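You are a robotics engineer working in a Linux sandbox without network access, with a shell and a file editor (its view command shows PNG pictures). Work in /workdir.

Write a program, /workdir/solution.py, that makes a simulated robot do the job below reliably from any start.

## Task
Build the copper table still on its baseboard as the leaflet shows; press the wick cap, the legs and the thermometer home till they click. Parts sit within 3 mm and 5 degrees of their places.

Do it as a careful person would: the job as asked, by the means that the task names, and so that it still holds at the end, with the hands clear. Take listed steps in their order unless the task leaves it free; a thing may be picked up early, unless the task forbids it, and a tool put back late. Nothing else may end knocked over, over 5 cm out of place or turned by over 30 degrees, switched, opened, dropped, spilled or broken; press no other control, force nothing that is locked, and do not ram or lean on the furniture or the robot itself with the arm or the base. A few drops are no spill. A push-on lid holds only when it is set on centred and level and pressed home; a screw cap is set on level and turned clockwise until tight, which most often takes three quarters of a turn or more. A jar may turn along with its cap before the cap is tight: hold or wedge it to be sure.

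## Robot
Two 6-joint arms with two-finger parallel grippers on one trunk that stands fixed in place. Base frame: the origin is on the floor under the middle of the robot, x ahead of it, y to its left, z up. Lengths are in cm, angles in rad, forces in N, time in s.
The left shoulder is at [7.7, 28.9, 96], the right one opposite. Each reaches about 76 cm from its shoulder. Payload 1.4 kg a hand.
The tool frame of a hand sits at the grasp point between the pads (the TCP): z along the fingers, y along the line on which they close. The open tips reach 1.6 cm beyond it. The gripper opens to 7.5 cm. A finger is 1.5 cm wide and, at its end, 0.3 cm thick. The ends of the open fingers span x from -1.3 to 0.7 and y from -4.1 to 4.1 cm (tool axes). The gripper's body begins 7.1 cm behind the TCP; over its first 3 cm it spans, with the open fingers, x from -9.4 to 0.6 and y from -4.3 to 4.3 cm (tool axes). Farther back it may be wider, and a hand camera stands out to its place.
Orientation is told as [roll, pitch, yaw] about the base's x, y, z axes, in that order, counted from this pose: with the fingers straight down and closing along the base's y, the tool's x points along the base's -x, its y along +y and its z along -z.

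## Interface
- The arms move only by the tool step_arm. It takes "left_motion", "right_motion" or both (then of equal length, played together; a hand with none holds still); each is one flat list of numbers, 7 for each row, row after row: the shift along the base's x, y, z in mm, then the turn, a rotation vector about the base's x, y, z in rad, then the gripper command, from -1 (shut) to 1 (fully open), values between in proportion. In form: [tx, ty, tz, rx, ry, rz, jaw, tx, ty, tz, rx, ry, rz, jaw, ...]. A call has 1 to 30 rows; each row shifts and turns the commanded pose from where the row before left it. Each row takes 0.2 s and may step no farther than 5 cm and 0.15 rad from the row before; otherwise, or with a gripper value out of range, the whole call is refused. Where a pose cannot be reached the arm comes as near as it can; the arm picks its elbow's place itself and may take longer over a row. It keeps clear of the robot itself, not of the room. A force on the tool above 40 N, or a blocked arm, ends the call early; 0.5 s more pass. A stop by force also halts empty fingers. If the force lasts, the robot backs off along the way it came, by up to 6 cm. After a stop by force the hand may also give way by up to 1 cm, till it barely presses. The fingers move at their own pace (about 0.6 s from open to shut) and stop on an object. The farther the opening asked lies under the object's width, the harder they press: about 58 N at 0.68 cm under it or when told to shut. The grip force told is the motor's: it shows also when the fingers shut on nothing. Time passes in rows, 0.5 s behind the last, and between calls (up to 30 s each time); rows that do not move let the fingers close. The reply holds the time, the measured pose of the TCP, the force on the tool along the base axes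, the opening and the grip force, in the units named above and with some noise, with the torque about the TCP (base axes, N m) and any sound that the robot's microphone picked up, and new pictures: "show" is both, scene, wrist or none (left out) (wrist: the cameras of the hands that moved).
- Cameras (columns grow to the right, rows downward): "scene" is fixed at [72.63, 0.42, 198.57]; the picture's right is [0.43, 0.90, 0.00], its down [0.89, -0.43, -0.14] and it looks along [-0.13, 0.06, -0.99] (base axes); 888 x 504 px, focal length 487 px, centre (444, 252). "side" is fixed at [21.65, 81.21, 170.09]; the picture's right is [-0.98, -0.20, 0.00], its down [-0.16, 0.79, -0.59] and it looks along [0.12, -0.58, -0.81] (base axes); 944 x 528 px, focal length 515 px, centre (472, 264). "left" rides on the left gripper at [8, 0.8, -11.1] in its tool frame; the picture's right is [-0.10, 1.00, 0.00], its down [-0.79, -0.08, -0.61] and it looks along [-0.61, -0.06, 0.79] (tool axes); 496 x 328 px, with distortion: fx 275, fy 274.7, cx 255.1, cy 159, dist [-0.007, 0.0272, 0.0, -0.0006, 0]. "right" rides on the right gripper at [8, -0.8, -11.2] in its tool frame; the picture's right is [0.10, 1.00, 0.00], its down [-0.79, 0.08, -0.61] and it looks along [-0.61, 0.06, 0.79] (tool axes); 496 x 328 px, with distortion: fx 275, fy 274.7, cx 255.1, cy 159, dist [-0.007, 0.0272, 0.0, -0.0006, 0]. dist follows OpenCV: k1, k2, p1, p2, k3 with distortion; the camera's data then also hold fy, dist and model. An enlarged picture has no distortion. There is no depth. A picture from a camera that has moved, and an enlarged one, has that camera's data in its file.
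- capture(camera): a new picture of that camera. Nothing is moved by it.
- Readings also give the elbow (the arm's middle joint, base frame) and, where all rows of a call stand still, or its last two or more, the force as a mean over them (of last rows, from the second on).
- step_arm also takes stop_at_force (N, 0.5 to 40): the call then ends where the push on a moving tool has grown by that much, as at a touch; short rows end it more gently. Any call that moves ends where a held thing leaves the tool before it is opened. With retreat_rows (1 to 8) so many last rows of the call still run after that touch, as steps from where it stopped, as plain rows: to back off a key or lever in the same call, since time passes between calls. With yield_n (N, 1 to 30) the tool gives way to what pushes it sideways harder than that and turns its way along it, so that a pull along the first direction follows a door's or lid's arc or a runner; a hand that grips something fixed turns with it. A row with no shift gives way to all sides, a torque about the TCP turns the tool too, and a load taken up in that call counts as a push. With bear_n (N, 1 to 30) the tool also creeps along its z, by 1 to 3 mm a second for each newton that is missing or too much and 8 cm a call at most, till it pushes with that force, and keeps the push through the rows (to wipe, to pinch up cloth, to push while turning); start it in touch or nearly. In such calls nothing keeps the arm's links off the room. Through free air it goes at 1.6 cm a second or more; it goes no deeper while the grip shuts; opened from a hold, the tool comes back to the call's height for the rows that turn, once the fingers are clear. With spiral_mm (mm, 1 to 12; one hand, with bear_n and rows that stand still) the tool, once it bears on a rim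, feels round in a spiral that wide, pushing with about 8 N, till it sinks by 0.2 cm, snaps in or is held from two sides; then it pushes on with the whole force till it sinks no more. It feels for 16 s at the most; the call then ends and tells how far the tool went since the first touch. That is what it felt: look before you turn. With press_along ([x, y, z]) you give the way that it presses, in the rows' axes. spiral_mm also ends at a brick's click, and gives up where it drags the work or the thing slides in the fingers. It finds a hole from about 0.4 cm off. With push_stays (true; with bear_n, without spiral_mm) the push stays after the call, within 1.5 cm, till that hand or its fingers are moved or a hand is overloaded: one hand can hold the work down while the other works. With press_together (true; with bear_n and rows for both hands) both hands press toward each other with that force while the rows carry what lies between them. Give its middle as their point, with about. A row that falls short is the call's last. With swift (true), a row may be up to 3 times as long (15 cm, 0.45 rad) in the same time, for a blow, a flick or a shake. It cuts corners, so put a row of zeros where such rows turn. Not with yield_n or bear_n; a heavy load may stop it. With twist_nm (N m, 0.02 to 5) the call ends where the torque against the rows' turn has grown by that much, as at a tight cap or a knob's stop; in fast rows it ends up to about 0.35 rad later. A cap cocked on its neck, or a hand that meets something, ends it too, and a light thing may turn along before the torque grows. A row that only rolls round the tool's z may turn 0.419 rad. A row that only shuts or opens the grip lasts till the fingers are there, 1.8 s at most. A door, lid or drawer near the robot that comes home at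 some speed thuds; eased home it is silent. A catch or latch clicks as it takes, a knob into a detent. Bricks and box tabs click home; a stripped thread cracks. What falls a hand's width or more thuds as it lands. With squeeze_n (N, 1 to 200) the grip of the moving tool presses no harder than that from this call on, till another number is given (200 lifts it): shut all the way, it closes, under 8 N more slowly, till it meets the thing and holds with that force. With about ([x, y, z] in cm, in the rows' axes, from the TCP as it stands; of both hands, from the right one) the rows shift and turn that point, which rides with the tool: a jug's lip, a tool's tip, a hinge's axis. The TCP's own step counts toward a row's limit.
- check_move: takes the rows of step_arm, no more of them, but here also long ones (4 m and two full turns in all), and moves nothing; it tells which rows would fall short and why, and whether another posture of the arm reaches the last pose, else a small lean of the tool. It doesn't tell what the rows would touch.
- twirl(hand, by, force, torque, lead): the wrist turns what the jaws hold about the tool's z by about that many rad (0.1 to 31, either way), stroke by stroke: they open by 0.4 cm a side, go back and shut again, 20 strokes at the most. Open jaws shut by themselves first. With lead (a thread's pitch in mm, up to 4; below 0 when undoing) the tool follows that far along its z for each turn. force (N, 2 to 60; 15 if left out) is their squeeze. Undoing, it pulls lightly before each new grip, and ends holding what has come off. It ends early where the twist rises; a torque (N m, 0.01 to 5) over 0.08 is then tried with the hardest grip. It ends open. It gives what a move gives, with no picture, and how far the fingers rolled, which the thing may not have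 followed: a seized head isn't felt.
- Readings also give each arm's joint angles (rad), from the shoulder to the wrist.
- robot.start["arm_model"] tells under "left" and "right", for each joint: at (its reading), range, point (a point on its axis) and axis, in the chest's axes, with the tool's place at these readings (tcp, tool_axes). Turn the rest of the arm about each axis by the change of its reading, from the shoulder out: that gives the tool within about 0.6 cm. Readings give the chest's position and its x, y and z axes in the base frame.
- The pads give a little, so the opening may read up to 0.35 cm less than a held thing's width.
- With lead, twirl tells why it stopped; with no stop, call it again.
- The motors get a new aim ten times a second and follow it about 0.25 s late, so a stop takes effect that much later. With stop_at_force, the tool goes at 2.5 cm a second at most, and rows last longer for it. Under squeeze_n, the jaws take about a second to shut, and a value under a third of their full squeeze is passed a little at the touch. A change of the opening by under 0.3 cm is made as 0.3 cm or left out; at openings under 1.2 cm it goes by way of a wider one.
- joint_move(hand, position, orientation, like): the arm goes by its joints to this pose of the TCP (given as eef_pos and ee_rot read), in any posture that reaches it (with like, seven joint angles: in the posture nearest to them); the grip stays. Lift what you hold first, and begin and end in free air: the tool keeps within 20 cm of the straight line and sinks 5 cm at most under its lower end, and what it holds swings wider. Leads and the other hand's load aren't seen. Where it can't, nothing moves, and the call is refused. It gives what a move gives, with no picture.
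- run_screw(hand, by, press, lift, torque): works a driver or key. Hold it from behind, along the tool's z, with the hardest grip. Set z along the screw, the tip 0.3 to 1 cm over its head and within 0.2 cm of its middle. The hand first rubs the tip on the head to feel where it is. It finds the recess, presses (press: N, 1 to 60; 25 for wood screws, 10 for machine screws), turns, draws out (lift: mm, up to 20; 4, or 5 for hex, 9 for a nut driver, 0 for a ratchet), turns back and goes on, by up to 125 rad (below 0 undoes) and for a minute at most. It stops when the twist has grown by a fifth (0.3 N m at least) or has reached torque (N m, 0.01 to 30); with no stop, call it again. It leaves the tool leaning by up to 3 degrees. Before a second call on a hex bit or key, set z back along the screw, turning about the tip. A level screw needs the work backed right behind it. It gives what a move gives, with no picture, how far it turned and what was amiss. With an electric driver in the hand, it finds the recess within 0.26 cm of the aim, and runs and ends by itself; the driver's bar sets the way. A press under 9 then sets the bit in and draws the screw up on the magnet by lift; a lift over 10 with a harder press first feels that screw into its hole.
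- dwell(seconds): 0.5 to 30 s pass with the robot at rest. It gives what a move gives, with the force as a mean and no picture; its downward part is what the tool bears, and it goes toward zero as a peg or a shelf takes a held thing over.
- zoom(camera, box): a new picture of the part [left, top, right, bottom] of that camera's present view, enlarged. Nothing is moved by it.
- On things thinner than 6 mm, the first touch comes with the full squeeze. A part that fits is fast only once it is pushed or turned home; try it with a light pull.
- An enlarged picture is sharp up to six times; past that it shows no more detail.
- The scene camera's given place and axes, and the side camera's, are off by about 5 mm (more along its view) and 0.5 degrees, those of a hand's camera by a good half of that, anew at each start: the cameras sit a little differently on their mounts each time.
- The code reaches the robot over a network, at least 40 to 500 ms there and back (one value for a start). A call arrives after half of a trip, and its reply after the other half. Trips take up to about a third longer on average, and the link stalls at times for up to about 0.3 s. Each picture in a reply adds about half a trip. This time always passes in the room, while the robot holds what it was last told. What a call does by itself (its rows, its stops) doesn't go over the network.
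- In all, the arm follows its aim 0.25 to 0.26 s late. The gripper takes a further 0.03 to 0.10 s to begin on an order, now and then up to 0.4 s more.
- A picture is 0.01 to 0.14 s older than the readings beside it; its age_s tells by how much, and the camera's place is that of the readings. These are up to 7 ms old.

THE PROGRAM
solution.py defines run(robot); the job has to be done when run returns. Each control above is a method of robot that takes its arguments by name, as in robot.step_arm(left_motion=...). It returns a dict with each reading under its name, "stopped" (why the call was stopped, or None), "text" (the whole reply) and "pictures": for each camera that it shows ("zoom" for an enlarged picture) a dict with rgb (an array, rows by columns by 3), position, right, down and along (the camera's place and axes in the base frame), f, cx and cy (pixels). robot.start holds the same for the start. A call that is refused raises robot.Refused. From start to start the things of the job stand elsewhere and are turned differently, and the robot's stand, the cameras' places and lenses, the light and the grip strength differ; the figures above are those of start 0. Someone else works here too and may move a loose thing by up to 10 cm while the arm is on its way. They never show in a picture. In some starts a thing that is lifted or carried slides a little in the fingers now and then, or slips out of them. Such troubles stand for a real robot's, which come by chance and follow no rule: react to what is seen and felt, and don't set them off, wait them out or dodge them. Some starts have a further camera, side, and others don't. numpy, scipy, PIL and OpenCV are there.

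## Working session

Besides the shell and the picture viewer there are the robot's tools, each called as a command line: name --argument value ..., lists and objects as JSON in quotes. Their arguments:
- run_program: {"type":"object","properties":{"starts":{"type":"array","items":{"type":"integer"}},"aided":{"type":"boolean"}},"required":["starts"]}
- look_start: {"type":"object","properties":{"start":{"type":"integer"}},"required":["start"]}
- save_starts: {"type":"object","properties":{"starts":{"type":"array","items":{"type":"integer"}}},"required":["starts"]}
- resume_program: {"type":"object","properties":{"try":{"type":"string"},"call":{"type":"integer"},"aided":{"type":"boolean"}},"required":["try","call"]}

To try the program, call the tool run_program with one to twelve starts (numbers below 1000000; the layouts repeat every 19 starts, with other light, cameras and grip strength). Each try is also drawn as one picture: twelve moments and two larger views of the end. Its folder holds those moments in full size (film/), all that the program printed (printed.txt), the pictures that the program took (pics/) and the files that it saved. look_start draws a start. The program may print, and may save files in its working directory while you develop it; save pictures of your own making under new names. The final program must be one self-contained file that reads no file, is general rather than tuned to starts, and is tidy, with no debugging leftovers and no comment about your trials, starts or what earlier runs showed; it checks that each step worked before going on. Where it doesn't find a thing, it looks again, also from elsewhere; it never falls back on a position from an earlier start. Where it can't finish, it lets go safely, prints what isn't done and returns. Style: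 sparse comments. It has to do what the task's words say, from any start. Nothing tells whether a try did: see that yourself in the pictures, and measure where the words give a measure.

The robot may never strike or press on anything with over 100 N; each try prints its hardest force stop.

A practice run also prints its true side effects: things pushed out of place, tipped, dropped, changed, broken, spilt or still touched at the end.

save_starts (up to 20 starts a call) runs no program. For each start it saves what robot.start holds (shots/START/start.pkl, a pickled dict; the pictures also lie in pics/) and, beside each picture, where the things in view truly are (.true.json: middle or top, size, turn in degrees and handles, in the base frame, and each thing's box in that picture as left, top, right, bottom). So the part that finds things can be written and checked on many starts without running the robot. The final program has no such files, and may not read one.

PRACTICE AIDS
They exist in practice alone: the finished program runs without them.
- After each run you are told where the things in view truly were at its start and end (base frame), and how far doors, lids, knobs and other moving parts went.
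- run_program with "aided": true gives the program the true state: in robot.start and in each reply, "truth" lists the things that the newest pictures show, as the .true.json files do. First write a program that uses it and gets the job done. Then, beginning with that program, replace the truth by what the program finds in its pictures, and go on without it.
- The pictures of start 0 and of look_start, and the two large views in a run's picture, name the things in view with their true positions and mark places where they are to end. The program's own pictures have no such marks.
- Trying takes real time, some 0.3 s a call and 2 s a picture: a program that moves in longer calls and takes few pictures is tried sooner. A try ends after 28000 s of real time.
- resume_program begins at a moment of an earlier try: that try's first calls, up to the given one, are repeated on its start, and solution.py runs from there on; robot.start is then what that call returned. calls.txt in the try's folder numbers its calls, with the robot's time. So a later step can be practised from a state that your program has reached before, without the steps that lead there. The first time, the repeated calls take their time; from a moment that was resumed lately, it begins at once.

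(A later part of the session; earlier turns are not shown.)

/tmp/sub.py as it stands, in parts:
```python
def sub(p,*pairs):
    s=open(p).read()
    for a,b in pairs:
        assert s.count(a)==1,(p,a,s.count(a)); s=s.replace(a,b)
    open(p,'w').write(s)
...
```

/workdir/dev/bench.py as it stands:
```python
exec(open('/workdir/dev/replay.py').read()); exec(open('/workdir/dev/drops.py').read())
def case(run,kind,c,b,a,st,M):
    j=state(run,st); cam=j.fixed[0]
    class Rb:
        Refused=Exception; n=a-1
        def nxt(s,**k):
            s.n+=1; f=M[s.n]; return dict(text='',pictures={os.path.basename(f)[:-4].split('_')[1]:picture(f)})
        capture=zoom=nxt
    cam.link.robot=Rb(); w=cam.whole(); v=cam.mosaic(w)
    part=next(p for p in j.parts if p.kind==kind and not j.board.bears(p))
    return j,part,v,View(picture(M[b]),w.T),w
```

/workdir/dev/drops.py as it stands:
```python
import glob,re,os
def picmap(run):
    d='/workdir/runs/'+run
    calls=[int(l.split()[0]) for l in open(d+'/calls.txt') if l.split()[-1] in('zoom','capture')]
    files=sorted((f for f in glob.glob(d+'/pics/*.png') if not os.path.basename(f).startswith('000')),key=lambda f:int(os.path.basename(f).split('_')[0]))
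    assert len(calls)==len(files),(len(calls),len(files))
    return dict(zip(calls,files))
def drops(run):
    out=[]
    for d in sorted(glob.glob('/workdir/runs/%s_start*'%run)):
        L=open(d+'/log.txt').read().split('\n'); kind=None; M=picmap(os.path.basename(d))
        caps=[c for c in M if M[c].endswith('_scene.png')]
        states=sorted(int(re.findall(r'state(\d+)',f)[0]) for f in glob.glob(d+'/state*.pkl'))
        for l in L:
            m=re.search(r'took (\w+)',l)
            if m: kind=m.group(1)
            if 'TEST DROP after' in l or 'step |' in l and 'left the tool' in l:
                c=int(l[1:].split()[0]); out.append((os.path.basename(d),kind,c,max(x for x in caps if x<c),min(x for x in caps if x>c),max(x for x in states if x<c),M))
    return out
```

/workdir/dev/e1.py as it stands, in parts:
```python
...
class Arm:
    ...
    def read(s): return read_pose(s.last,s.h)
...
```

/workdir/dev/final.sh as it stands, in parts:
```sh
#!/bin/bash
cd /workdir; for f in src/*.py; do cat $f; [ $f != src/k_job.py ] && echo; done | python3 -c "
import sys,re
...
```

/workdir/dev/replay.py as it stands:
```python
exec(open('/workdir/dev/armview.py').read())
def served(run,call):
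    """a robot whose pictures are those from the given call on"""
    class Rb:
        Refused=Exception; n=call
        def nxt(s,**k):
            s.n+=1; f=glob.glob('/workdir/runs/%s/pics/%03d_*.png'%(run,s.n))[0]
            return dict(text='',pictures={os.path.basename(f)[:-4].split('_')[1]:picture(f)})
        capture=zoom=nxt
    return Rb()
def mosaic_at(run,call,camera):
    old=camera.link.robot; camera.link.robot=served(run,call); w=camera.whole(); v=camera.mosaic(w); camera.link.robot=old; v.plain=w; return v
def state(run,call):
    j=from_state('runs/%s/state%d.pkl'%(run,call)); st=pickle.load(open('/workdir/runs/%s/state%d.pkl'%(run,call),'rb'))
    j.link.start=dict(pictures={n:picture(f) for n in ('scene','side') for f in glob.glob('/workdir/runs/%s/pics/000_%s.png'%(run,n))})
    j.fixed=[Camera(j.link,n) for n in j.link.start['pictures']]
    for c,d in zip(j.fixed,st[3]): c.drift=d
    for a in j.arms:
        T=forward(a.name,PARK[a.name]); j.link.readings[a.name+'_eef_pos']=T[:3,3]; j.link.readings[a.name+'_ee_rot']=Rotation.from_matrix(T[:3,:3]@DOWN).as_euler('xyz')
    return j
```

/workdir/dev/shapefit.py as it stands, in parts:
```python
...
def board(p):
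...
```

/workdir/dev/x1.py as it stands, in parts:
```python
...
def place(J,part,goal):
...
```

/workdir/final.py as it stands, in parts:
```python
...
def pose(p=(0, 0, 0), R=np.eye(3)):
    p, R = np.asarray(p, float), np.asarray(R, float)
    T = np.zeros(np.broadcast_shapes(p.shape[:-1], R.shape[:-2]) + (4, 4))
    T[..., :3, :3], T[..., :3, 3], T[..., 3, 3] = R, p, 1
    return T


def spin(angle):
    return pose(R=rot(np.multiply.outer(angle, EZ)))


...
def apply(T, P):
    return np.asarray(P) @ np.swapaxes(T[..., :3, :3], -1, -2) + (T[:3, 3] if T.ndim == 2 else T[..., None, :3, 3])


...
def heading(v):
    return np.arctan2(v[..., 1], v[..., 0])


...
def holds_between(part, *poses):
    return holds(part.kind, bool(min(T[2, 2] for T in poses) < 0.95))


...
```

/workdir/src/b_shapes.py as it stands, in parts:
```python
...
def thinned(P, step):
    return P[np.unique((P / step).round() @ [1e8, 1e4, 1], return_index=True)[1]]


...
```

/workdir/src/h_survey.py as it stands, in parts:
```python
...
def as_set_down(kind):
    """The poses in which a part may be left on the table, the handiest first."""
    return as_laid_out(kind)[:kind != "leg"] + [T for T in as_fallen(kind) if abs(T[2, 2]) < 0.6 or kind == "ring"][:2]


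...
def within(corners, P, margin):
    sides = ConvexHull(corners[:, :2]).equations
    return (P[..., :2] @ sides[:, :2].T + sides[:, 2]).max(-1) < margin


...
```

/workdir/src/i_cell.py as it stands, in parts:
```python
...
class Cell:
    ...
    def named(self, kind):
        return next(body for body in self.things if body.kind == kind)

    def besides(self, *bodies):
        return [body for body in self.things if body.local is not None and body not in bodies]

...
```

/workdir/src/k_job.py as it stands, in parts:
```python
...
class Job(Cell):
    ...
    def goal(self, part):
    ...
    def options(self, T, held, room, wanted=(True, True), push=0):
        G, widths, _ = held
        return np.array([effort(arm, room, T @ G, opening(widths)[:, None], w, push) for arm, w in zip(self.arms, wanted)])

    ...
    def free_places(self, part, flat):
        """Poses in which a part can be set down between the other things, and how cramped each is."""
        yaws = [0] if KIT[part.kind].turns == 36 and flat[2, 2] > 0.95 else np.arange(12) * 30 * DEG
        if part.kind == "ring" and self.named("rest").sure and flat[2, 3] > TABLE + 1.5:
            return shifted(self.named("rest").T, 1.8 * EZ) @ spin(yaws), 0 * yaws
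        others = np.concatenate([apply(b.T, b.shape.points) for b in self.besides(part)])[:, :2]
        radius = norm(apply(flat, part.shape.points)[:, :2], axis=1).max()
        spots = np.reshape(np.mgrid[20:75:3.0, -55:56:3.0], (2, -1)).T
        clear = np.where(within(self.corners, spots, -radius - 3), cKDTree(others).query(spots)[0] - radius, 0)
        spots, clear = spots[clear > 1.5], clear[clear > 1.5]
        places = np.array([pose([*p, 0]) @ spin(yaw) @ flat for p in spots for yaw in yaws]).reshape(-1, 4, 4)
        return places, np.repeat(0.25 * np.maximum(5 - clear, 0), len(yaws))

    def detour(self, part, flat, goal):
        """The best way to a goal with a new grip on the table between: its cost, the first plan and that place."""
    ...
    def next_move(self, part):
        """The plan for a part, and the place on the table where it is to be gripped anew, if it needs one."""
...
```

```bash
cd /workdir; cat src/g_room.py src/e_kin.py
```

```text
# ---------------------------------------------------------------- things, and the room between them

class Body:
    """A thing whose pose is kept relative to what carries it; `clarity` is how well it showed when last seen."""

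    def __init__(self, kind, T=None):
        self.kind, self.shape, self.parent, self.local = kind, SHAPES[kind], None, T
        self.sure, self.clarity, self.clicked, self.width, self.before = False, 0, False, 0, None
        self.faint = 0.68 if kind == "glass" else 1

    def put(self, T, parent=None):
        self.parent, self.local = parent, T if parent is None else inv(parent.T) @ T

    def bears(self, body):
        return body is self or isinstance(body.parent, Body) and self.bears(body.parent)

    @property
    def T(self):
        return self.local if self.parent is None else self.parent.T @ self.local

    @property
    def centre(self):
        return apply(self.T, self.shape.centre)


def solids(bodies):
    return [(body.shape, body.T) for body in bodies]


def finger_section(z):
    """How thick a finger is, and where its back edge lies."""
    return (np.interp(z, [-7.1, -4.3, -1.5, -0.8, 1.6], [2.65, 1.84, 0.67, 0.55, 0.3]),
            np.interp(z, [-5.5, -4.3, 1.6], [-9.4, -5.8, -0.7]))


def finger_balls():
    for z in (1.45, 1, 0.5, 0, -0.55, -1.15, -1.8, -2.6, -3.5, -4.6, -6):
        thick, back = finger_section(z)
        for x in np.linspace(back + thick / 2, 0.7 - thick / 2, int((0.7 - back) / max(0.6, 0.8 * thick)) + 2):
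            yield from ((x, side * thick / 2, z, thick / 2) for side in (-1, 1))


FINGERS = np.array(list(finger_balls()))
PALM = np.array([(x, y, -8.6, 2) for x in (-7.9, -5.5, -3.2, -0.9) for y in (-2.8, 0, 2.8)]
                + [(-4.4, 0, z, 3.6) for z in (-12, -15, -18)] + [(-8, 0, -13, 2.8)]
                + [(x, 0, -12, 1.5) for x in (0.5, 2.5, 4.5, 6.5)] + [(8.6, y, -11.9, 2.3) for y in (-0.7, 0.7)])
# Spheres along the arm: between which two points of its skeleton, how far along, and their radius.
BONES = ([(0, 1, u, 4.8) for u in (0.65, 0.85, 1)] + [(2, 3, u, 4.8) for u in np.linspace(0, 1, 7)]
         + [(3, 4, 0.5, 4.6), (3, 4, 1, 4.4), (3, 5, 0.7, 4), (3, 5, 1, 4.7)])
LINKS = np.array([np.eye(6)[[a, b]].T @ [1 - u, u] for a, b, u, _ in BONES])
RADII = np.r_[FINGERS[:, 3], PALM[:, 3], np.array(BONES)[:, 3]]
SPREAD = np.outer(np.r_[np.sign(FINGERS[:, 1]), np.zeros(len(PALM))], EY) / 2
GLOBE = unit([p for p in itertools.product(np.linspace(-1, 1, 5), repeat=3) if max(map(abs, p)) == 1])
TRUNK = cKDTree(Shape(box((-10, -45, 79), (18.2, 45, 88)), box((-10, -12, 88), (6, 12, 150)),
                      *[Lathe([(0, 88), (7, 88), (7, 99), (4, 103), (0, 103)], p[:2]) for p in ROOT.values()], grain=1.5).cloud)


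def skeleton(name, q):
    """The tool's pose; the shoulder, the elbow, the forearm's two ends, the wrist and the motor on top of it."""
    T, joints, axes = chain(name, q)
    _, shoulder, elbow, end, wrist, _ = np.moveaxis(joints, -2, 0)
    crank = elbow + 0.057 * (end - elbow) + 0.231 * np.cross(end - elbow, axes[..., 1, :])
    return T, np.stack([shoulder, elbow, crank, end, wrist, wrist + 5.5 * axes[..., 4, :]], -2)


def balls(arm, q, width):
    """The middles of spheres that wrap the fingers, the hand and the arm."""
    T, points = skeleton(arm.name, q)
    hand = np.r_[FINGERS, PALM][:, :3] + np.multiply.outer(width, SPREAD)
    return apply(arm.drift, np.concatenate([apply(T, hand), LINKS @ points], -2))


def trunk_gap(arm, q):
    return (TRUNK.query(balls(arm, q, 4)[..., 80:, :], distance_upper_bound=9)[0] - RADII[80:]).min(-1)


@functools.lru_cache
def gripper(width):
    fingers = [Hull([(x, side * (width / 2 + u), z) for z in span for u in (-0.03, finger_section(z)[0] + 0.08)
                     for x in (0.78, finger_section(z)[1] - 0.08)])
               for side in (-1, 1) for span in ((1.5, -1.5), (-1.5, -5.5, -7.1))]
    return Shape(*fingers, box((-9.4, -4.3, -10.1), (0.6, 4.3, -7.1)), grain=2)


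def screens(arm, own=False, q=None, width=None):
    """What an arm hides from a camera."""
    T, points = skeleton(arm.name, arm.q if q is None else q)
    out = [(gripper(round(arm.width if width is None else width, 1)), arm.drift @ T)]
    if not own:
        lens = apply(T, [(-4.4, 0, -12), (8, 0, -12), (9, 0, -12)])
        links = Tube(np.r_[points, lens[:1]], 4.3)
        out.append((Shape(links, Tube(lens[:2], 0.9), Tube(lens[1:], 2.1), grain=3), arm.drift))
    return out


class Room:
    """Tells how much room an arm has among the given solids and the other arm."""

    def __init__(self, things, other=None, q=None):
        clouds = [apply(T, shape.cloud) for shape, T in things] + [TRUNK.data]
        if other is not None:
            P = balls(other, other.q if q is None else q, other.width)
            wide = RADII[:, None, None] + 3.2
            clouds.append(thinned((P[:, None] + wide * GLOBE).reshape(-1, 3), 1.2))
        self.tree = cKDTree(np.concatenate(clouds), balanced_tree=False, compact_nodes=False)

    def around(self, P, r, most):
        d = self.tree.query(P, distance_upper_bound=np.max(r) + most)[0]
        return np.minimum((np.minimum(d, P[..., 2] - TABLE + 0.1) - r).min(-1), most)

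    def gaps(self, arm, q, width, load=None):
        """The room left round the fingers, round the rest of the arm and round what it carries."""
        P, cuts = balls(arm, q, width), (0, 80, len(FINGERS), len(RADII) - len(LINKS), len(RADII))
        tips, roots, palm, links = (self.around(P[..., a:b, :], RADII[a:b], 2) for a, b in zip(cuts, cuts[1:]))
        carried = 2 + 0 * tips
        if load is not None:
            shape, local = load
            carried = self.around(apply(arm.drift @ forward(arm.name, q) @ local, shape.points), 0.2, 2)
        return np.stack([np.minimum(tips, roots), np.minimum(palm, links), carried], -1)

    def passes(self, arm, start, end, width, load, least):
        """Whether the straight way between two postures keeps the room asked for, less so near its ends."""
        length = np.abs(end - start) @ [55, 55, 45, 28, 20, 12]
        u = np.linspace(0, 1, int(length / 1.2) + 3)[1:-1, None]
        need = np.minimum(np.minimum(least[0] + 0.1 * u * length, least[1] + 0.1 * (1 - u) * length), least[2])
        q = start + u * (end - start)
        return all((self.gaps(arm, q[k::5], width, load) >= need[k::5]).all() for k in range(min(5, len(q))))

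    def route(self, arm, goal, width, load=None):
        """Postures to pass on a clear way to the goal."""
        ends = np.array([arm.q, goal])
        rng = np.random.default_rng(0)
        raised = [q + lift * np.array([0, -1, bend, -bend / 2, 0, 0]) for q in ends for lift in (0.1, 0.2, 0.35, 0.55) for bend in (0, 1)]
        between = ends[0] + rng.uniform(-0.1, 1.1, (90, 1)) * (goal - ends[0]) + rng.normal([0, -0.25, 0.1, 0, 0, 0], 0.25, (90, 6))
        nodes = np.r_[raised, between]
        nodes = nodes[arm.solve(arm.drift @ forward(arm.name, nodes))[1] > 0.03]
        nodes = np.r_[ends, nodes]
        room = self.gaps(arm, nodes, width, load)
        for wanted in (1.7, 0.9, 0.4):
            least = np.minimum(room - 0.15, wanted)
            cost, known = norm((nodes[:, None] - nodes) * [1.4, 1.4, 1, 0.7, 0.5, 0.4], axis=2) + 0.1, set()
            tight = np.r_[False, False, room[2:].min(1) < wanted]
            cost[tight], cost[:, tight] = np.inf, np.inf
            for _ in range(120):
                far, before = dijkstra(cost, indices=1, return_predecessors=True)
                if np.isinf(far[0]):
                    break
                way = [0]
                while way[-1] != 1:
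                    way.append(before[way[-1]])
                for i, j in zip(way, way[1:]):
                    if (i, j) not in known and not self.passes(arm, nodes[i], nodes[j], width, load, (least[i], least[j], wanted)):
                        cost[i, j] = cost[j, i] = np.inf
                        break
                    known.add((i, j))
                else:
                    return nodes[way[1:]]
        raise Mishap("there is no clear way for the %s arm" % arm.name)

# ---------------------------------------------------------------- the arms' geometry

HANDS = ("left", "right")
DOWN = np.diag([-1.0, 1, -1])
ROOT = {"left": np.array([6.0, 30, 96]), "right": np.array([6.0, -30, 96])}
UPPER, FORE, CRANK, WRIST, SHOULDER = 26.4, 25.224, 0.2402, 7.4, 2.0
TIP, PAD = np.array([4.4, 0, 16.61]), np.array([0, 0, 0.6])
LOW = np.array([-2.5, -1.53, 0.04, -1.535, -1.535, -2.059])
HIGH = np.array([2.5, 2.05, 3.05, 1.535, 1.535, 2.059])


def tool(yaw, lean=0.0, roll=0.0):
    """Tool axes: the camera looks toward `yaw`, and the fingers lean forward from straight down."""
    yaw, lean, roll = np.broadcast_arrays(yaw, lean, roll)
    return Rotation.from_euler("xyz", np.stack([roll, -lean, yaw], -1)).as_matrix() @ DOWN


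def chain(hand, q):
    """The tool's pose, and a point on each joint's axis with that axis."""
    h, a, b, c, t, r = np.moveaxis(np.asarray(q, float), -1, 0)[..., None]
    out, side = np.cos(h) * EX + np.sin(h) * EY, np.cos(h) * EY - np.sin(h) * EX
    ray = lambda angle: out * np.sin(angle) + EZ * np.cos(angle)
    shoulder = ROOT[hand] + SHOULDER * out
    elbow = shoulder + UPPER * ray(a)
    wrist = elbow + FORE * ray(a + b - CRANK)
    d, up = ray(a + b + c), ray(a + b + c - np.pi / 2)
    centre = wrist + WRIST * d
    z, y = d * np.cos(t) + side * np.sin(t), side * np.cos(t) - d * np.sin(t)
    x = y * np.sin(r) - up * np.cos(r)
    R = np.stack([x, np.cross(z, x), z], -1)
    points = np.stack([ROOT[hand] + 0 * out, shoulder, elbow, wrist, centre, centre], -2)
    return pose(centre + R @ TIP, R), points, np.stack([EZ + 0 * out, side, side, side, up, z], -2)


def forward(hand, q):
    return chain(hand, q)[0]


def rates(hand, q, point):
    """The shift of a point of the tool, and the tool's turn, for each joint's turn."""
    T, joints, axes = chain(hand, q)
    return np.concatenate([np.cross(axes, (T[..., :3, :3] @ point + T[..., :3, 3])[..., None, :] - joints), axes], -1)


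def inverse(hand, T):
    """Joint angles for tool poses, and how far (rad) they stay from the limits; below 0 is out of reach."""
    x, z = T[..., :3, 0], T[..., :3, 2]
    dot = lambda u, v: (u * v).sum(-1)
    C = T[..., :3, 3] - T[..., :3, :3] @ TIP - ROOT[hand]
    h = heading(C)
    out, side = np.stack([np.cos(h), np.sin(h), 0 * h], -1), np.stack([-np.sin(h), np.cos(h), 0 * h], -1)
    t = np.arcsin(np.clip(dot(z, side), -1, 1))
    pitch = np.arctan2(dot(z, out), z[..., 2]) % (2 * np.pi)
    u, w = dot(C, out) - SHOULDER - WRIST * np.sin(pitch), C[..., 2] - WRIST * np.cos(pitch)
    span = np.hypot(u, w)
    bend = np.arccos(np.clip((span ** 2 - UPPER ** 2 - FORE ** 2) / (2 * UPPER * FORE), -1, 1))
    a = np.arctan2(u, w) - np.arctan2(FORE * np.sin(bend), UPPER + FORE * np.cos(bend))
    up = EZ * np.sin(pitch)[..., None] - out * np.cos(pitch)[..., None]
    r = np.arctan2(dot(x, np.cross(up, z)), -dot(x, up))
    q = np.stack([h, a, bend + CRANK, pitch - a - bend - CRANK, t, r], -1)
    slack = np.minimum(np.minimum(q - LOW, HIGH - q).min(-1), (UPPER + FORE - 0.3 - span) / 12)
    return q, np.minimum(slack, (dot(C, out) - 8) / 20)


def read_pose(reply, hand):
    return pose(reply[hand + "_eef_pos"], Rotation.from_euler("xyz", reply[hand + "_ee_rot"]).as_matrix() @ DOWN)
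```

```bash
cd /workdir; cat > /tmp/t30.py <<'EOF'
import sys; sys.argv=['x']
exec(open('/workdir/dev/bench.py').read())
j=state('030_start83',761)
part=j.named('head'); goal=j.goal(part)
print('board',j.board.T[:3,3],np.degrees(heading(j.board.T[:,0])),'goal',goal[:3,3],np.degrees(heading(goal[:,0])),'head',part.T[:3,3],np.degrees(heading(part.T[:,0])))
for b in j.besides(): print(b.kind,np.round(b.centre,1))
Gs,widths,costs=held=holds_between(part,part.T,goal)
print(Gs.shape)
np.set_printoptions(linewidth=200,precision=1,suppress=True)
for name,T in (('start',part.T),('goal',goal)):
  for room in (None,j.room(part,T)):
    o=j.options(T,held,room)
    print(name,'room' if room else 'free',[int(np.isfinite(x).sum()) for x in o])
    if room:
      for a in range(2):
        print(' arm',a)
        for h in range(len(Gs)):
            print('  %4d '%(h*8-24),''.join('#' if np.isfinite(c) else '.' for c in o[a,h]),' ',''.join('#' if np.isfinite(c) else '.' for c in j.options(T,held,None)[a,h]))
EOF
python3 /tmp/t30.py
```

```text
board [41.97  1.39 74.  ] 82.08137361348055 goal [40.75 -7.17 90.31] 82.33876608497057 head [ 38.21 -24.5   73.97] -121.06779293285061
leaflet [80.1  4.  87.5]
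baseboard [42.   1.4 78.5]
block [ 55.8 -32.1  75.2]
ring [40.8 -7.1 85. ]
boiler [40.8 -7.2 87. ]
head [ 35.7 -28.7  78.6]
cooler [42.8  7.7 85.9]
sieve [40.7 -7.2 90.8]
burner [40.7 -7.1 77.7]
cap [40.7 -7.1 79.9]
coil [42.4  5.9 87.1]
thermometer [ 69.6 -35.6  75.8]
leg [44.4 -2.5 80.8]
leg [ 43.  -12.4  80.7]
leg [35.  -6.2 80.8]
glass [43.7 13.  78.2]
rest [55.6 32.4 74.9]
(16, 36, 4, 4)
start free [88, 281]
start room [0, 137]
 arm 0
   -24  ....................................   ....................................
   -16  ....................................   ....................................
    -8  ....................................   ....................................
     0  ....................................   ....................................
     8  ....................................   ....................................
    16  ....................................   ....................................
    24  ....................................   ....................................
    32  ....................................   ....................................
    40  ....................................   ....#####...........................
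    48  ....................................   ..#########.........................
    56  ....................................   .###########........................
    64  ....................................   .###########........................
    72  ....................................   .############.......................
    80  ....................................   #############.......................
    88  ....................................   ##############......................
    96  ....................................   #############.......................
 arm 1
   -24  ###..........#####..................   ###########################.........
   -16  .##..........###########............   .##########################.........
    -8  .###.........###########............   .#########################..........
     0  .####........###########............   .#########################..........
     8  ..###........###########............   ..########################..........
    16  ..###........###########............   ..#######################...........
    24  ....#........###########............   ...######################...........
    32  .............###########............   ...#####################............
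    40  .............##########.............   ....###################.............
    48  .............##########.............   ....###################.............
    56  ..............########..............   .....#################..............
    64  ...............######...............   ......###############...............
    72  ................#...#...............   ......######...######...............
    80  ....................................   .......###.......###................
    88  ....................................   ....................................
    96  ....................................   ....................................
goal free [123, 169]
goal room [34, 79]
 arm 0
   -24  ....................................   ...........#........................
   -16  ....................................   ....................................
    -8  ....................................   ....................................
     0  ....................................   ....................................
     8  ....................................   ....................................
    16  ....................................   ....................................
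    24  .......................#............   .......................##...........
    32  ...................#####............   ...................##########.......
    40  .................#######............   .................#############......
    48  .................#######............   .................#############......
    56  .................######.............   .................##############.....
    64  ................######..............   ................###############.....
    72  ................#...#...............   ................###############.....
    80  ....................................   ................###############.....
    88  ....................................   .................#############......
    96  ....................................   ..................############......
 arm 1
   -24  ...................###..............   .....###...........###..............
   -16  ...................##...............   ......##...........##...............
    -8  ...................##...............   ......##...........##...............
     0  ....................................   ....................................
     8  ....................................   ....................................
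    16  ##..............................####   ##.......................###########
    24  ###.............................####   ###.....................############
    32  ###.............................####   ###.....................############
    40  ###.............................####   ###.....................############
    48  ###.............................####   ###.....................############
    56  ###.............................####   ###.....................############
    64  ###.............................####   ###.....................############
    72  ###.............................####   ###.....................############
    80  ###.............................####   ###.....................############
    88  ##..............................####   ##.......................###########
    96  ................................####   ...........................#########
```

View /workdir/runs/030_start83/film.png

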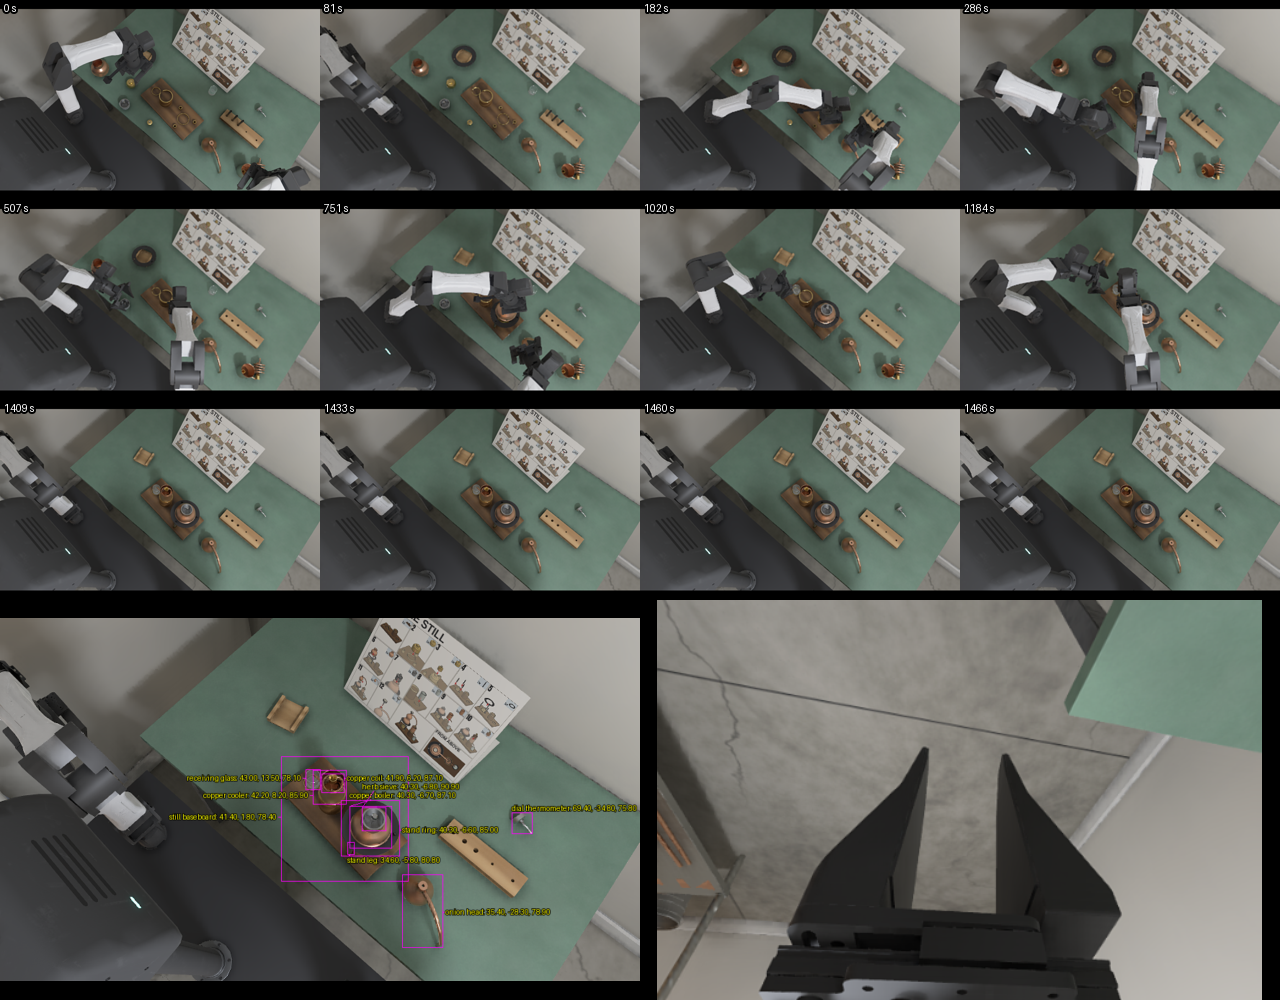

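```bash
cd /workdir; cp -r src src_031; cat src/b_shapes.py | sed -n 130,181p; cat src/a_math.py; cat > /tmp/t31.py <<'EOF'
import sys; sys.argv=['x']
exec(open('/workdir/dev/bench.py').read())
j=state('030_start83',761)
part=j.named('head'); goal=j.goal(part)
for f in as_set_down('head'): print(len(j.free_places(part,f)[0]))
print({k:len(s.points) for k,s in SHAPES.items()})
EOF
python3 /tmp/t31.py
```

```text
    def hides(self, P, eye):
        rate = (eye - P) @ self.planes[:, :3].T
        t = -(P @ self.planes[:, :3].T + self.planes[:, 3] + 0.01) / np.where(np.abs(rate) < 1e-9, 1e-9, rate)
        return np.where(rate < 0, t, 0).max(1) < np.where(rate >= 0, t, 1).min(1)

    def surface(self, step):
        out = []
        for a, b, c in self.v[ConvexHull(self.v).simplices]:
            u, w = (np.linspace(0, 1, int(max(norm(p - a), norm(b - c)) / step) + 2) for p in (b, c))
            uw = np.array(list(itertools.product(u, w)))
            out.append(a + uw[uw.sum(1) < 1.001] @ [b - a, c - a])
        return np.concatenate(out)

    def pieces(self):
        return [self.v]


def box(lo, hi, edged=True):
    pairs = [(i, i + b) for i in range(8) for b in (1, 2, 4) if not i & b]
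    return Hull(list(itertools.product(*zip(lo, hi))), pairs if edged else ())


def hoop(inner, outer, low, high, at=(0, 0), **more):
    return Lathe([(inner, low), (outer, low), (outer, high), (inner, high)], at, **more)


def thinned(P, step):
    return P[np.unique((P / step).round() @ [1e8, 1e4, 1], return_index=True)[1]]


class Shape:
    def __init__(self, *solids, grain=0.3, black=False):
        self.solids, self.black = solids, black
        self.cloud = thinned(np.concatenate([s.surface(grain) for s in solids]), grain)
        self.points = thinned(self.cloud, 2.5 * grain)
        self.centre = (self.cloud.min(0) + self.cloud.max(0)) / 2
        self.radius = norm(self.cloud - self.centre, axis=1).max() + 0.3

    def hides(self, T, P, eye):
        P, eye = apply(inv(T), P), apply(inv(T), eye)
        near = norm(np.cross(self.centre - P, unit(eye - P)), axis=1) < self.radius
        out = np.zeros(len(P), bool)
        if near.any():
            out[near] = np.any([s.hides(P[near], eye) for s in self.solids], 0)
        return out

    def edges(self, T, eye, step):
        P, D = map(np.concatenate, zip(*(s.edges(apply(inv(T), eye), step) for s in self.solids)))
        P, D = apply(T, P), D @ T[:3, :3].T
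        seen = ~self.hides(T, P, eye)
        return P[seen], D[seen]

"""Builds the copper table still on its baseboard, in the leaflet's order.

Each thing is found by fitting the outline of its shape to the pictures. A part is gripped, measured in the fingers,
lined up over its seat while the other hand's camera watches from the side, pressed home and checked.
"""
import collections
import contextlib
import functools
import itertools

import cv2
import numpy as np
from scipy.sparse.csgraph import dijkstra
from scipy.spatial import ConvexHull, cKDTree
from scipy.spatial.transform import Rotation

cv2.setNumThreads(1)
DEG = np.pi / 180
EX, EY, EZ = np.eye(3)
AXES = np.r_[np.eye(3), -np.eye(3)]
norm = np.linalg.norm


# ---------------------------------------------------------------- rigid motions (cm, rad)

def unit(v):
    v = np.asarray(v, float)
    return v / (norm(v, axis=-1, keepdims=True) + 1e-12)


def rot(v):
    return Rotation.from_rotvec(v).as_matrix()


def rotvec(R):
    return Rotation.from_matrix(R).as_rotvec()


def pose(p=(0, 0, 0), R=np.eye(3)):
    p, R = np.asarray(p, float), np.asarray(R, float)
    T = np.zeros(np.broadcast_shapes(p.shape[:-1], R.shape[:-2]) + (4, 4))
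    T[..., :3, :3], T[..., :3, 3], T[..., 3, 3] = R, p, 1
    return T


def spin(angle):
    return pose(R=rot(np.multiply.outer(angle, EZ)))


def inv(T):
    R = np.swapaxes(T[..., :3, :3], -1, -2)
    return pose(-(R @ T[..., :3, 3:])[..., 0], R)


def apply(T, P):
    return np.asarray(P) @ np.swapaxes(T[..., :3, :3], -1, -2) + (T[:3, 3] if T.ndim == 2 else T[..., None, :3, 3])


def shifted(T, d):
    return pose(T[..., :3, 3] + d, T[..., :3, :3])


def nudged(T, d):
    return pose(T[:3, 3] + d[:3], rot(d[3:]) @ T[:3, :3])


def gap(A, B):
    """The shift and turn that take pose A to pose B."""
    return np.concatenate([B[..., :3, 3] - A[..., :3, 3],
                           rotvec(B[..., :3, :3] @ np.swapaxes(A[..., :3, :3], -1, -2))], -1)


def swing(a, b):
    """The shortest turn from direction a to direction b."""
    c = np.cross(a, b)
    return unit(c) * np.arctan2(norm(c), a @ b)


def wrap(a, period=2 * np.pi):
    return (a + period / 2) % period - period / 2


def heading(v):
    return np.arctan2(v[..., 1], v[..., 0])

0
0
0
{'baseboard': 1753, 'block': 710, 'rest': 408, 'leaflet': 876, 'burner': 163, 'cap': 60, 'leg': 66, 'ring': 196, 'boiler': 695, 'sieve': 181, 'glass': 137, 'cooler': 333, 'coil': 232, 'head': 556, 'thermometer': 63}
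```

```bash
cd /workdir; cat dev/sub.py; cat dev/armview.py | head -30; cat dev/lib.py | head -5; ls dev; python3 - <<'EOF'
exec(open('/workdir/dev/sub.py').read())
sub('src/k_job.py',('''        others = np.concatenate([apply(b.T, b.shape.points) for b in self.besides(part)])[:, :2]
        radius = norm(apply(flat, part.shape.points)[:, :2], axis=1).max()
        spots = np.reshape(np.mgrid[20:75:3.0, -55:56:3.0], (2, -1)).T
        clear = np.where(within(self.corners, spots, -radius - 3), cKDTree(others).query(spots)[0] - radius, 0)
        spots, clear = spots[clear > 1.5], clear[clear > 1.5]
        places = np.array([pose([*p, 0]) @ spin(yaw) @ flat for p in spots for yaw in yaws]).reshape(-1, 4, 4)
        return places, np.repeat(0.25 * np.maximum(5 - clear, 0), len(yaws))
''','''        others = cKDTree(np.concatenate([apply(b.T, b.shape.points) for b in self.besides(part)])[:, :2])
        spots = (pose(np.reshape(np.mgrid[20:75:3.0, -55:56:3.0, :1], (3, -1)).T)[:, None] @ spin(yaws)).reshape(-1, 4, 4)
        footprint = apply(spots, thinned(apply(flat, np.r_[part.shape.points, [part.shape.centre]]) * [1, 1, 0], 1.2))[..., :2]
        clear = others.query(footprint, distance_upper_bound=7)[0].min(1) - 1
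        ok = within(self.corners, footprint, -3.5).all(1) & (clear > 1)
        return spots[ok] @ flat, 0.25 * np.maximum(5.5 - clear[ok], 0)
'''))
EOF
cat > /tmp/t31.py <<'EOF'
import sys; sys.argv=['x']
exec(open('/workdir/dev/bench.py').read())
j=state('030_start83',761)
part=j.named('head'); goal=j.goal(part)
for f in as_set_down('head'):
    t=time.time(); print(len(j.free_places(part,f)[0]),time.time()-t)
t=time.time(); plan,place=j.next_move(part); print(plan.cost,plan.arm.name,plan.hold[2,2],place[:3,3],np.degrees(heading(place[:,0])),time.time()-t)
print(j.detour(part,as_set_down('head')[0],goal)[0])
EOF
python3 /tmp/t31.py
```

```text
def sub(p,*pairs):
    s=open(p).read()
    for a,b in pairs:
        assert s.count(a)==1,(p,a,s.count(a)); s=s.replace(a,b)
    open(p,'w').write(s)
def between(p,a,b):
    s=open(p).read(); i=s.index(a); return s[i:s.index(b,i)]
__name__='x'; exec(open('/workdir/dev/fake.py').read()); os.chdir('/workdir')
from PIL import Image
def sends(run):
    rec=[r for r in pickle.load(open('/workdir/runs/%s/rec.pkl'%run,'rb')) if r['tag']=='send']
    calls=[l for l in open('/workdir/runs/%s/calls.txt'%run) if 'step_arm' in l]; n=0; out={}
    for r in rec:
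        n+=(len(r['aims'])+29)//30
        if n<=len(calls): out[int(calls[n-1].split()[0])]=r
    return out
def picture(path):
    d=json.load(open(path[:-4]+'.json')); d['rgb']=np.array(Image.open(path).convert('RGB')); return d
def over(view,arm,q,k=1):
    img=cv2.resize(view.rgb,None,fx=k,fy=k,interpolation=cv2.INTER_CUBIC); img=np.uint8(255*(img/255.)**0.6)
    P=balls(arm,q,4.0)[len(FINGERS):]; R=RADII[len(FINGERS):]; m=np.zeros(img.shape[:2],np.uint8)
    for p,r in zip(P,R):
        z=apply(inv(view.T),p)[2]
        if z>r: cv2.circle(m,tuple((view.project(p)*k).astype(int)),int(k*r*view.f/z),1,-1)
    cv2.drawContours(img,cv2.findContours(m,cv2.RETR_LIST,cv2.CHAIN_APPROX_NONE)[0],-1,(0,255,255),1)
    J=apply(arm.drift,chain(arm.name,q)[1]); uv=(view.project(J)*k).astype(int)
    for a,b in zip(uv,uv[1:]): cv2.line(img,tuple(a),tuple(b),(255,0,0),1); cv2.circle(img,tuple(b),3,(255,0,0),-1)
    return img
import glob,sys,pickle,json,time
for _f in sorted(glob.glob('/workdir/src/*.py')): exec(compile(open(_f).read(),_f,'exec'))
sys.path.insert(0,'/workdir/dev')
from mont import tile,save
np.set_printoptions(precision=2,suppress=True,linewidth=170)
__pycache__
armview.py
bench.py
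bl.py
cal_obs.pkl
cal_sets.pkl
calib16.py
coil-1.pkl
coil1.pkl
coil_fit.py
coilp.pkl
drops.py
e0.py
e1.py
fake.py
final.sh
finger_fit.py
hooks.py
j_job_old.py
legs.py
lib.py
m4.py
mont.py
mos.py
parts_fit.py
plot.py
presses.py
replay.py
sc.py
sc2.py
sc3.py
sc4.py
scb.pkl
scq.pkl
shapefit.py
show.sh
side.py
sub.py
sv.py
sv_scene19.pkl
sv_scene20.pkl
sv_scene21.pkl
sv_scene22.pkl
sv_scene23.pkl
sv_scene24.pkl
sv_scene25.pkl
sv_scene26.pkl
sv_scene27.pkl
sv_scene28.pkl
sv_scene29.pkl
sv_scene30.pkl
sv_scene31.pkl
sv_scene32.pkl
sv_scene33.pkl
sv_scene34.pkl
sv_scene35.pkl
sv_scene36.pkl
sv_scene37.pkl
sv_side19.pkl
sv_side23.pkl
sv_side28.pkl
sv_side29.pkl
sv_side33.pkl
t.py
t2.py
th.py
tumble.py
x1.py
x2.py
x3.py
x4.py
x5.py
x6.py
x7.py
1575 1.1214954853057861
1049 0.955115795135498
991 0.5150349140167236
0.4008958475677252 right -0.9999999999999999 [ 32. -28.  74.] 29.999999999999996 2.0964200496673584
1.0776950449713323
```

```bash
cd /workdir; cat /tmp/t24.py; echo; cat /tmp/t23.py; echo; cat /tmp/t10.py; grep -n "find\|examined\|STEP\|MISHAP\|glance" runs/030_start84/log.txt | head -70
```

```text
import sys; sys.argv=['x','0']
src=open('/tmp/t10.py').read().split("runs=sorted")[0]; exec(src)
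run='030_start84'
j,cam,v=first_view(run); j.hiding=lambda camera,*but: solids(b for b in j.besides(*but) if b.sure); sv=Survey(v)
for b in j.things:
    if b.kind=='thermometer': break
    j.find(b,cam,sv)
others=j.hiding(cam,b); known=sv.known(others)
pickle.dump((v.rgb,v.T,v.f,v.c,[(x.kind,x.T,x.sure) for x in j.besides()]),open('/tmp/s84.pkl','wb'))
print([np.round(s,1) for s in sv.spots(0.3,known,75.8,4)])
for f in sv.find('thermometer',as_laid_out('thermometer'),others): print(apply(f.T,b.shape.centre),f.T[:3,2],f.score,f.count,merit(f))
T=pose([56,-36,0])@spin(0)@as_laid_out('thermometer')[0]
for yaw in 0,180:
  for rest in as_laid_out('thermometer'):
    T=pose([56+(2.2 if yaw==0 else -2.2),-36,0])@spin(yaw*DEG)@rest; f=refine(v,[(b.shape,np.eye(4))],T,1,10,others); print('true?',yaw,apply(f.T,b.shape.centre),f.T[:3,2],f.score,f.count,sv.stands_out('thermometer',f.T,known))
img=sv.flat.rgb.copy(); img[known]//=2; img[sv.bare,2]=200
uv=v.project(np.array([45,-36,76.])).astype(int); a=v.rgb[uv[1]-150:uv[1]+150,uv[0]-300:uv[0]+300]
img=cv2.resize(img,tuple(v.size),interpolation=0)[uv[1]-150:uv[1]+150,uv[0]-300:uv[0]+300]
cv2.imwrite('/workdir/pics/m.jpg',cv2.resize(np.vstack([a,img]),None,fx=1.6,fy=1.6)[...,::-1])

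src=open('/tmp/t10.py').read().split("runs=sorted")[0]; exec(src)
for run in ['029_start74','028_start68','028_start67','029_start77'][part::2]:
    j,cam,v=first_view(run); j.hiding=lambda camera,*but: solids(b for b in j.besides(*but) if b.sure); sv=Survey(v); out=[]
    sts=sorted(int(re.findall(r'state(\d+)',f)[0]) for f in glob.glob('/workdir/runs/%s/state*.pkl'%run)); old=state(run,sts[0])
    for b in j.things:
        if not b.sure:
            j.find(b,cam,sv); o=old.named(b.kind); out.append('%s %.2f/%.2f%s d%.1f z%.1f'%(b.kind[:4],b.clarity,o.clarity,'' if b.sure else '?',norm((b.centre-o.centre)[:2]) if b.local is not None and o.local is not None else 99,10*(apply(b.T,b.shape.cloud)[:,2].min()-74)))
    print(run,'; '.join(out),gap(np.eye(4),cam.drift)[3:]/DEG,flush=True)

import sys; part=int(sys.argv[1]); sys.argv=['x']
exec(open('/workdir/dev/bench.py').read())
exec(''.join(open('/tmp/t7.py').read().split('\n\n')[0].splitlines(True)[1:]) if False else '')
def first_view(run):
    M=picmap(run); j=Job(R(3)); j.link.start=dict(pictures={'scene':picture('/workdir/runs/%s/pics/000_scene.png'%run)}); cam=Camera(j.link,'scene'); j.fixed=[cam]
    cs=sorted(M); i=next(k for k,c in enumerate(cs) if M[c].endswith('_scene.png')); files=[M[c] for c in cs[i:i+10]]
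    class Rb:
        Refused=Exception
        def nxt(s,**k):
            f=files.pop(0); return dict(text='',pictures={os.path.basename(f)[:-4].split('_')[1]:picture(f)})
        capture=zoom=nxt
    j.link.robot=Rb(); return j,cam,cam.mosaic(cam.whole())
runs=sorted(os.path.basename(os.path.dirname(f)) for f in glob.glob('/workdir/runs/02[578]*/log.txt'))
for run in runs[part::2]:
    j,cam,v=first_view(run); j.hiding=lambda camera,*but: solids(b for b in j.besides(*but) if b.sure); sv=Survey(v); out=[]
    sts=sorted(int(re.findall(r'state(\d+)',f)[0]) for f in glob.glob('/workdir/runs/%s/state*.pkl'%run)); old=state(run,sts[0])
    for k in ('leaflet','baseboard','block'):
        b=j.named(k); j.find(b,cam,sv); o=old.named(k); out.append('%s %.2f d%.1f'%(k[:4],b.clarity,norm(b.centre-o.centre) if b.local is not None and o.local is not None else 99))
    print(run,*out,flush=True)
1:[2 8s]   glance
2:[12 8s]   find leaflet scene Survey sure 0.75 [73.19 15.48 87.19  1.  ]
3:[12 8s]   find baseboard scene Survey sure 0.74 [45.19  2.76 78.54  1.  ]
4:[12 8s]   find block scene Survey sure 0.68 [ 55.94 -20.2   75.12   1.  ]
5:[12 8s]   find ring scene Survey sure 0.73 [48.87 36.44 75.81  1.  ]
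6:[12 8s]   find boiler scene Survey sure 0.6 [29.95 48.03 78.7   1.  ]
7:[12 8s]   find head scene Survey sure 0.6 [ 31.34 -16.36  78.54   1.  ]
8:[12 8s]   find cooler scene Survey UNSURE 0.68 [ 36.32 -31.36  77.82   1.  ]
9:[12 8s]   find sieve scene Survey sure 0.65 [49.99 57.42 77.06  1.  ]
10:[12 8s]   find burner scene Survey sure 0.68 [30.75 31.41 75.76  1.  ]
11:[12 8s]   find cap scene Survey sure 0.73 [44.05 16.38 75.3   1.  ]
12:[12 8s]   find coil scene Survey UNSURE 0 False
13:[12 8s]   find thermometer scene Survey sure 0.34 [ 32.44 -38.    75.86   0.02]
14:[12 8s]   find glass scene Survey sure 0.33 [23.86  2.84 76.28  1.  ]
15:[12 8s]   find rest scene Survey sure 0.46 [48.82 36.47 74.92  1.  ]
17:[23 8s]   find cooler side Survey UNSURE 0.68 [ 36.32 -31.36  77.82   1.  ]
18:[23 8s]   find coil side Survey sure 0.56 [ 79.75 -25.51  76.66  -0.02]
19:[23 8s] STEP burner 0 real 434 cpu 114 mem 321
32:[54 139s]   glance leaf 0.76 base 0.68 bloc 0.68 ring 0.75 boil 0.63 head 0.65 **cool 0.00 siev 0.73 burn 0.67 cap 0.66 coil 0.65 ther 0.26 leg 0.65 leg 0.66 leg 0.68 glas 0.26 rest 0.43
34:[57 139s]   glance leaf 0.76 base 0.67 bloc 0.68 ring 0.74 boil 0.63 head 0.65 **cool 0.00 siev 0.73 burn 0.69 cap 0.66 coil 0.68 ther 0.34 leg 0.65 leg 0.66 leg 0.67 glas 0.25 rest 0.41
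38:[71 185s]   examined cooler True [ 36.02 -29.66  77.9    0.    -0.     1.  ]
39:[71 185s]   find cooler scene Survey sure 0 [ 36.02 -29.66  77.9    1.  ]
40:[73 185s] STEP burner 1 real 602 cpu 163 mem 321
121:[129 274s]   glance leaf 0.79 base 0.67 bloc 0.66 ring 0.74 boil 0.63 head 0.60 cool 0.68 siev 0.72 burn 0.61 cap 0.64 coil 0.65 ther 0.34 leg 0.66 leg 0.66 leg 0.66 glas 0.26 rest 0.45
122:[131 274s] STEP cap 0 real 728 cpu 189 mem 321
193:[184 352s]   glance leaf 0.79 base 0.68 bloc 0.66 ring 0.75 boil 0.63 head 0.62 cool 0.68 siev 0.72 burn 0.55 cap 0.00 coil 0.63 ther 0.34 leg 0.66 leg 0.66 leg 0.66 glas 0.26 rest 0.46
194:[186 352s] STEP leg 0 real 832 cpu 206 mem 321
269:[236 437s]   glance leaf 0.79 base 0.67 bloc 0.67 ring 0.74 boil 0.63 head 0.62 cool 0.68 siev 0.75 burn 0.53 cap 0.00 coil 0.61 ther 0.34 leg 0.00 leg 0.65 leg 0.65 glas 0.26 rest 0.46
270:[238 437s] STEP leg 0 real 962 cpu 229 mem 321
333:[282 512s]   glance leaf 0.79 base 0.67 bloc 0.67 ring 0.74 boil 0.63 head 0.63 cool 0.69 siev 0.75 burn 0.57 cap 0.00 coil 0.62 ther 0.34 leg 0.00 leg 0.00 leg 0.64 glas 0.27 rest 0.45
334:[284 512s] STEP leg 0 real 1064 cpu 246 mem 321
397:[327 589s]   glance leaf 0.79 base 0.66 bloc 0.70 ring 0.75 boil 0.63 head 0.62 cool 0.69 siev 0.72 burn 0.54 cap 0.00 coil 0.62 ther 0.34 leg 0.00 leg 0.00 leg 0.00 glas 0.26 rest 0.46
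398:[329 589s] STEP ring 0 real 1163 cpu 265 mem 321
444:[371 668s]   glance leaf 0.79 base 0.66 bloc 0.66 ring 0.70 boil 0.63 head 0.63 cool 0.69 siev 0.76 burn 0.53 cap 0.00 coil 0.61 ther 0.34 leg 0.00 leg 0.00 leg 0.00 glas 0.27 rest 0.59
445:[373 668s] STEP boiler 0 real 1291 cpu 289 mem 321
499:[427 756s]   glance leaf 0.78 base 0.64 bloc 0.61 ring 0.59 boil 0.57 head 0.63 cool 0.68 siev 0.72 burn 0.50 cap 0.00 coil 0.64 ther 0.34 leg 0.00 leg 0.00 leg 0.00 glas 0.26 rest 0.59
500:[429 756s] STEP sieve 0 real 1461 cpu 319 mem 321
547:[476 831s]   glance leaf 0.77 base 0.64 bloc 0.61 ring 0.60 boil 0.51 head 0.63 cool 0.69 siev 0.63 burn 0.51 cap 0.00 coil 0.64 ther 0.34 leg 0.00 leg 0.00 leg 0.00 glas 0.25 rest 0.59
548:[478 831s] STEP glass 0 real 1590 cpu 339 mem 321
620:[523 921s]   glance leaf 0.79 base 0.63 bloc 0.60 ring 0.59 boil 0.52 head 0.61 cool 0.67 siev 0.65 burn 0.54 cap 0.00 coil 0.63 ther 0.34 leg 0.00 leg 0.00 leg 0.00 glas 0.25 rest 0.59
621:[525 921s] STEP cooler 0 real 1754 cpu 369 mem 321
719:[592 1046s]   glance leaf 0.73 base 0.59 bloc 0.59 ring 0.60 boil 0.53 head 0.66 cool 0.66 siev 0.67 burn 0.53 cap 0.00 coil 0.59 **ther 0.02 leg 0.00 leg 0.00 leg 0.00 glas 0.23 rest 0.59
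724:[606 1095s]   examined thermometer False [ 29.17 -23.34  75.77   0.95  -0.32  -0.02]
725:[606 1095s]   find thermometer scene Changes UNSURE 0 [ 29.17 -23.34  75.77  -0.02]
727:[609 1127s]   examined thermometer False [ 29.16 -23.37  75.78   0.95  -0.32  -0.02]
728:[609 1127s]   find thermometer scene Survey UNSURE 0 [ 29.16 -23.37  75.78  -0.02]
730:[620 1127s]   find thermometer side Changes UNSURE 0 [ 29.16 -23.37  75.78  -0.02]
731:[620 1127s]   find thermometer side Survey UNSURE 0 [ 29.16 -23.37  75.78  -0.02]
735:[626 1169s]   examined thermometer False [50.4  -8.98 75.   -0.31  0.88  0.36]
736:[626 1169s]   find thermometer right Survey UNSURE 0 [50.4  -8.98 75.    0.36]
737:[628 1173s]   find thermometer left Survey UNSURE 0 [50.4  -8.98 75.    0.36]
738:[631 1187s]   find thermometer left Survey UNSURE 0 [50.4  -8.98 75.    0.36]
741:[638 1220s]   examined thermometer False [ 50.59 -12.48  76.19  -0.94  -0.32  -0.15]
742:[638 1220s]   find thermometer right Survey UNSURE 0 [ 50.59 -12.48  76.19  -0.15]
744:[643 1242s]   examined thermometer False [ 46.83 -11.26  76.19   0.97  -0.16  -0.17]
745:[643 1242s]   find thermometer right Survey UNSURE 0 [ 46.83 -11.26  76.19  -0.17]
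746:[645 1246s]   find thermometer left Survey UNSURE 0 [ 46.83 -11.26  76.19  -0.17]
747:[648 1261s]   find thermometer left Survey UNSURE 0 [ 46.83 -11.26  76.19  -0.17]
748:[651 1272s]   find thermometer right Survey UNSURE 0 [ 46.83 -11.26  76.19  -0.17]
749:[654 1284s]   find thermometer right Survey UNSURE 0 [ 46.83 -11.26  76.19  -0.17]
750:[655 1295s] STEP coil 0 real 2307 cpu 527 mem 414
834:[751 1469s]   glance leaf 0.79 base 0.62 bloc 0.62 ring 0.60 boil 0.52 head 0.65 cool 0.61 siev 0.69 burn 0.57 cap 0.00 coil 0.51 **ther 0.00 leg 0.00 leg 0.00 leg 0.00 glas 0.22 rest 0.60
838:[765 1518s]   examined thermometer False [ 29.31 -22.89  75.77   0.94  -0.33   0.  ]
839:[765 1518s]   find thermometer scene Changes UNSURE 0 [ 29.31 -22.89  75.77   0.  ]
841:[768 1557s]   examined thermometer False [ 29.33 -22.81  75.74   0.94  -0.33  -0.01]
842:[768 1557s]   find thermometer scene Survey UNSURE 0 [ 29.33 -22.81  75.74  -0.01]
844:[779 1557s]   find thermometer side Changes UNSURE 0 [ 29.33 -22.81  75.74  -0.01]
845:[779 1557s]   find thermometer side Survey UNSURE 0 [ 29.33 -22.81  75.74  -0.01]
848:[785 1615s]   examined thermometer False [50.37 -8.08 75.02 -0.59 -0.73  0.36]
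849:[785 1615s]   find thermometer right Survey UNSURE 0 [50.37 -8.08 75.02  0.36]
```

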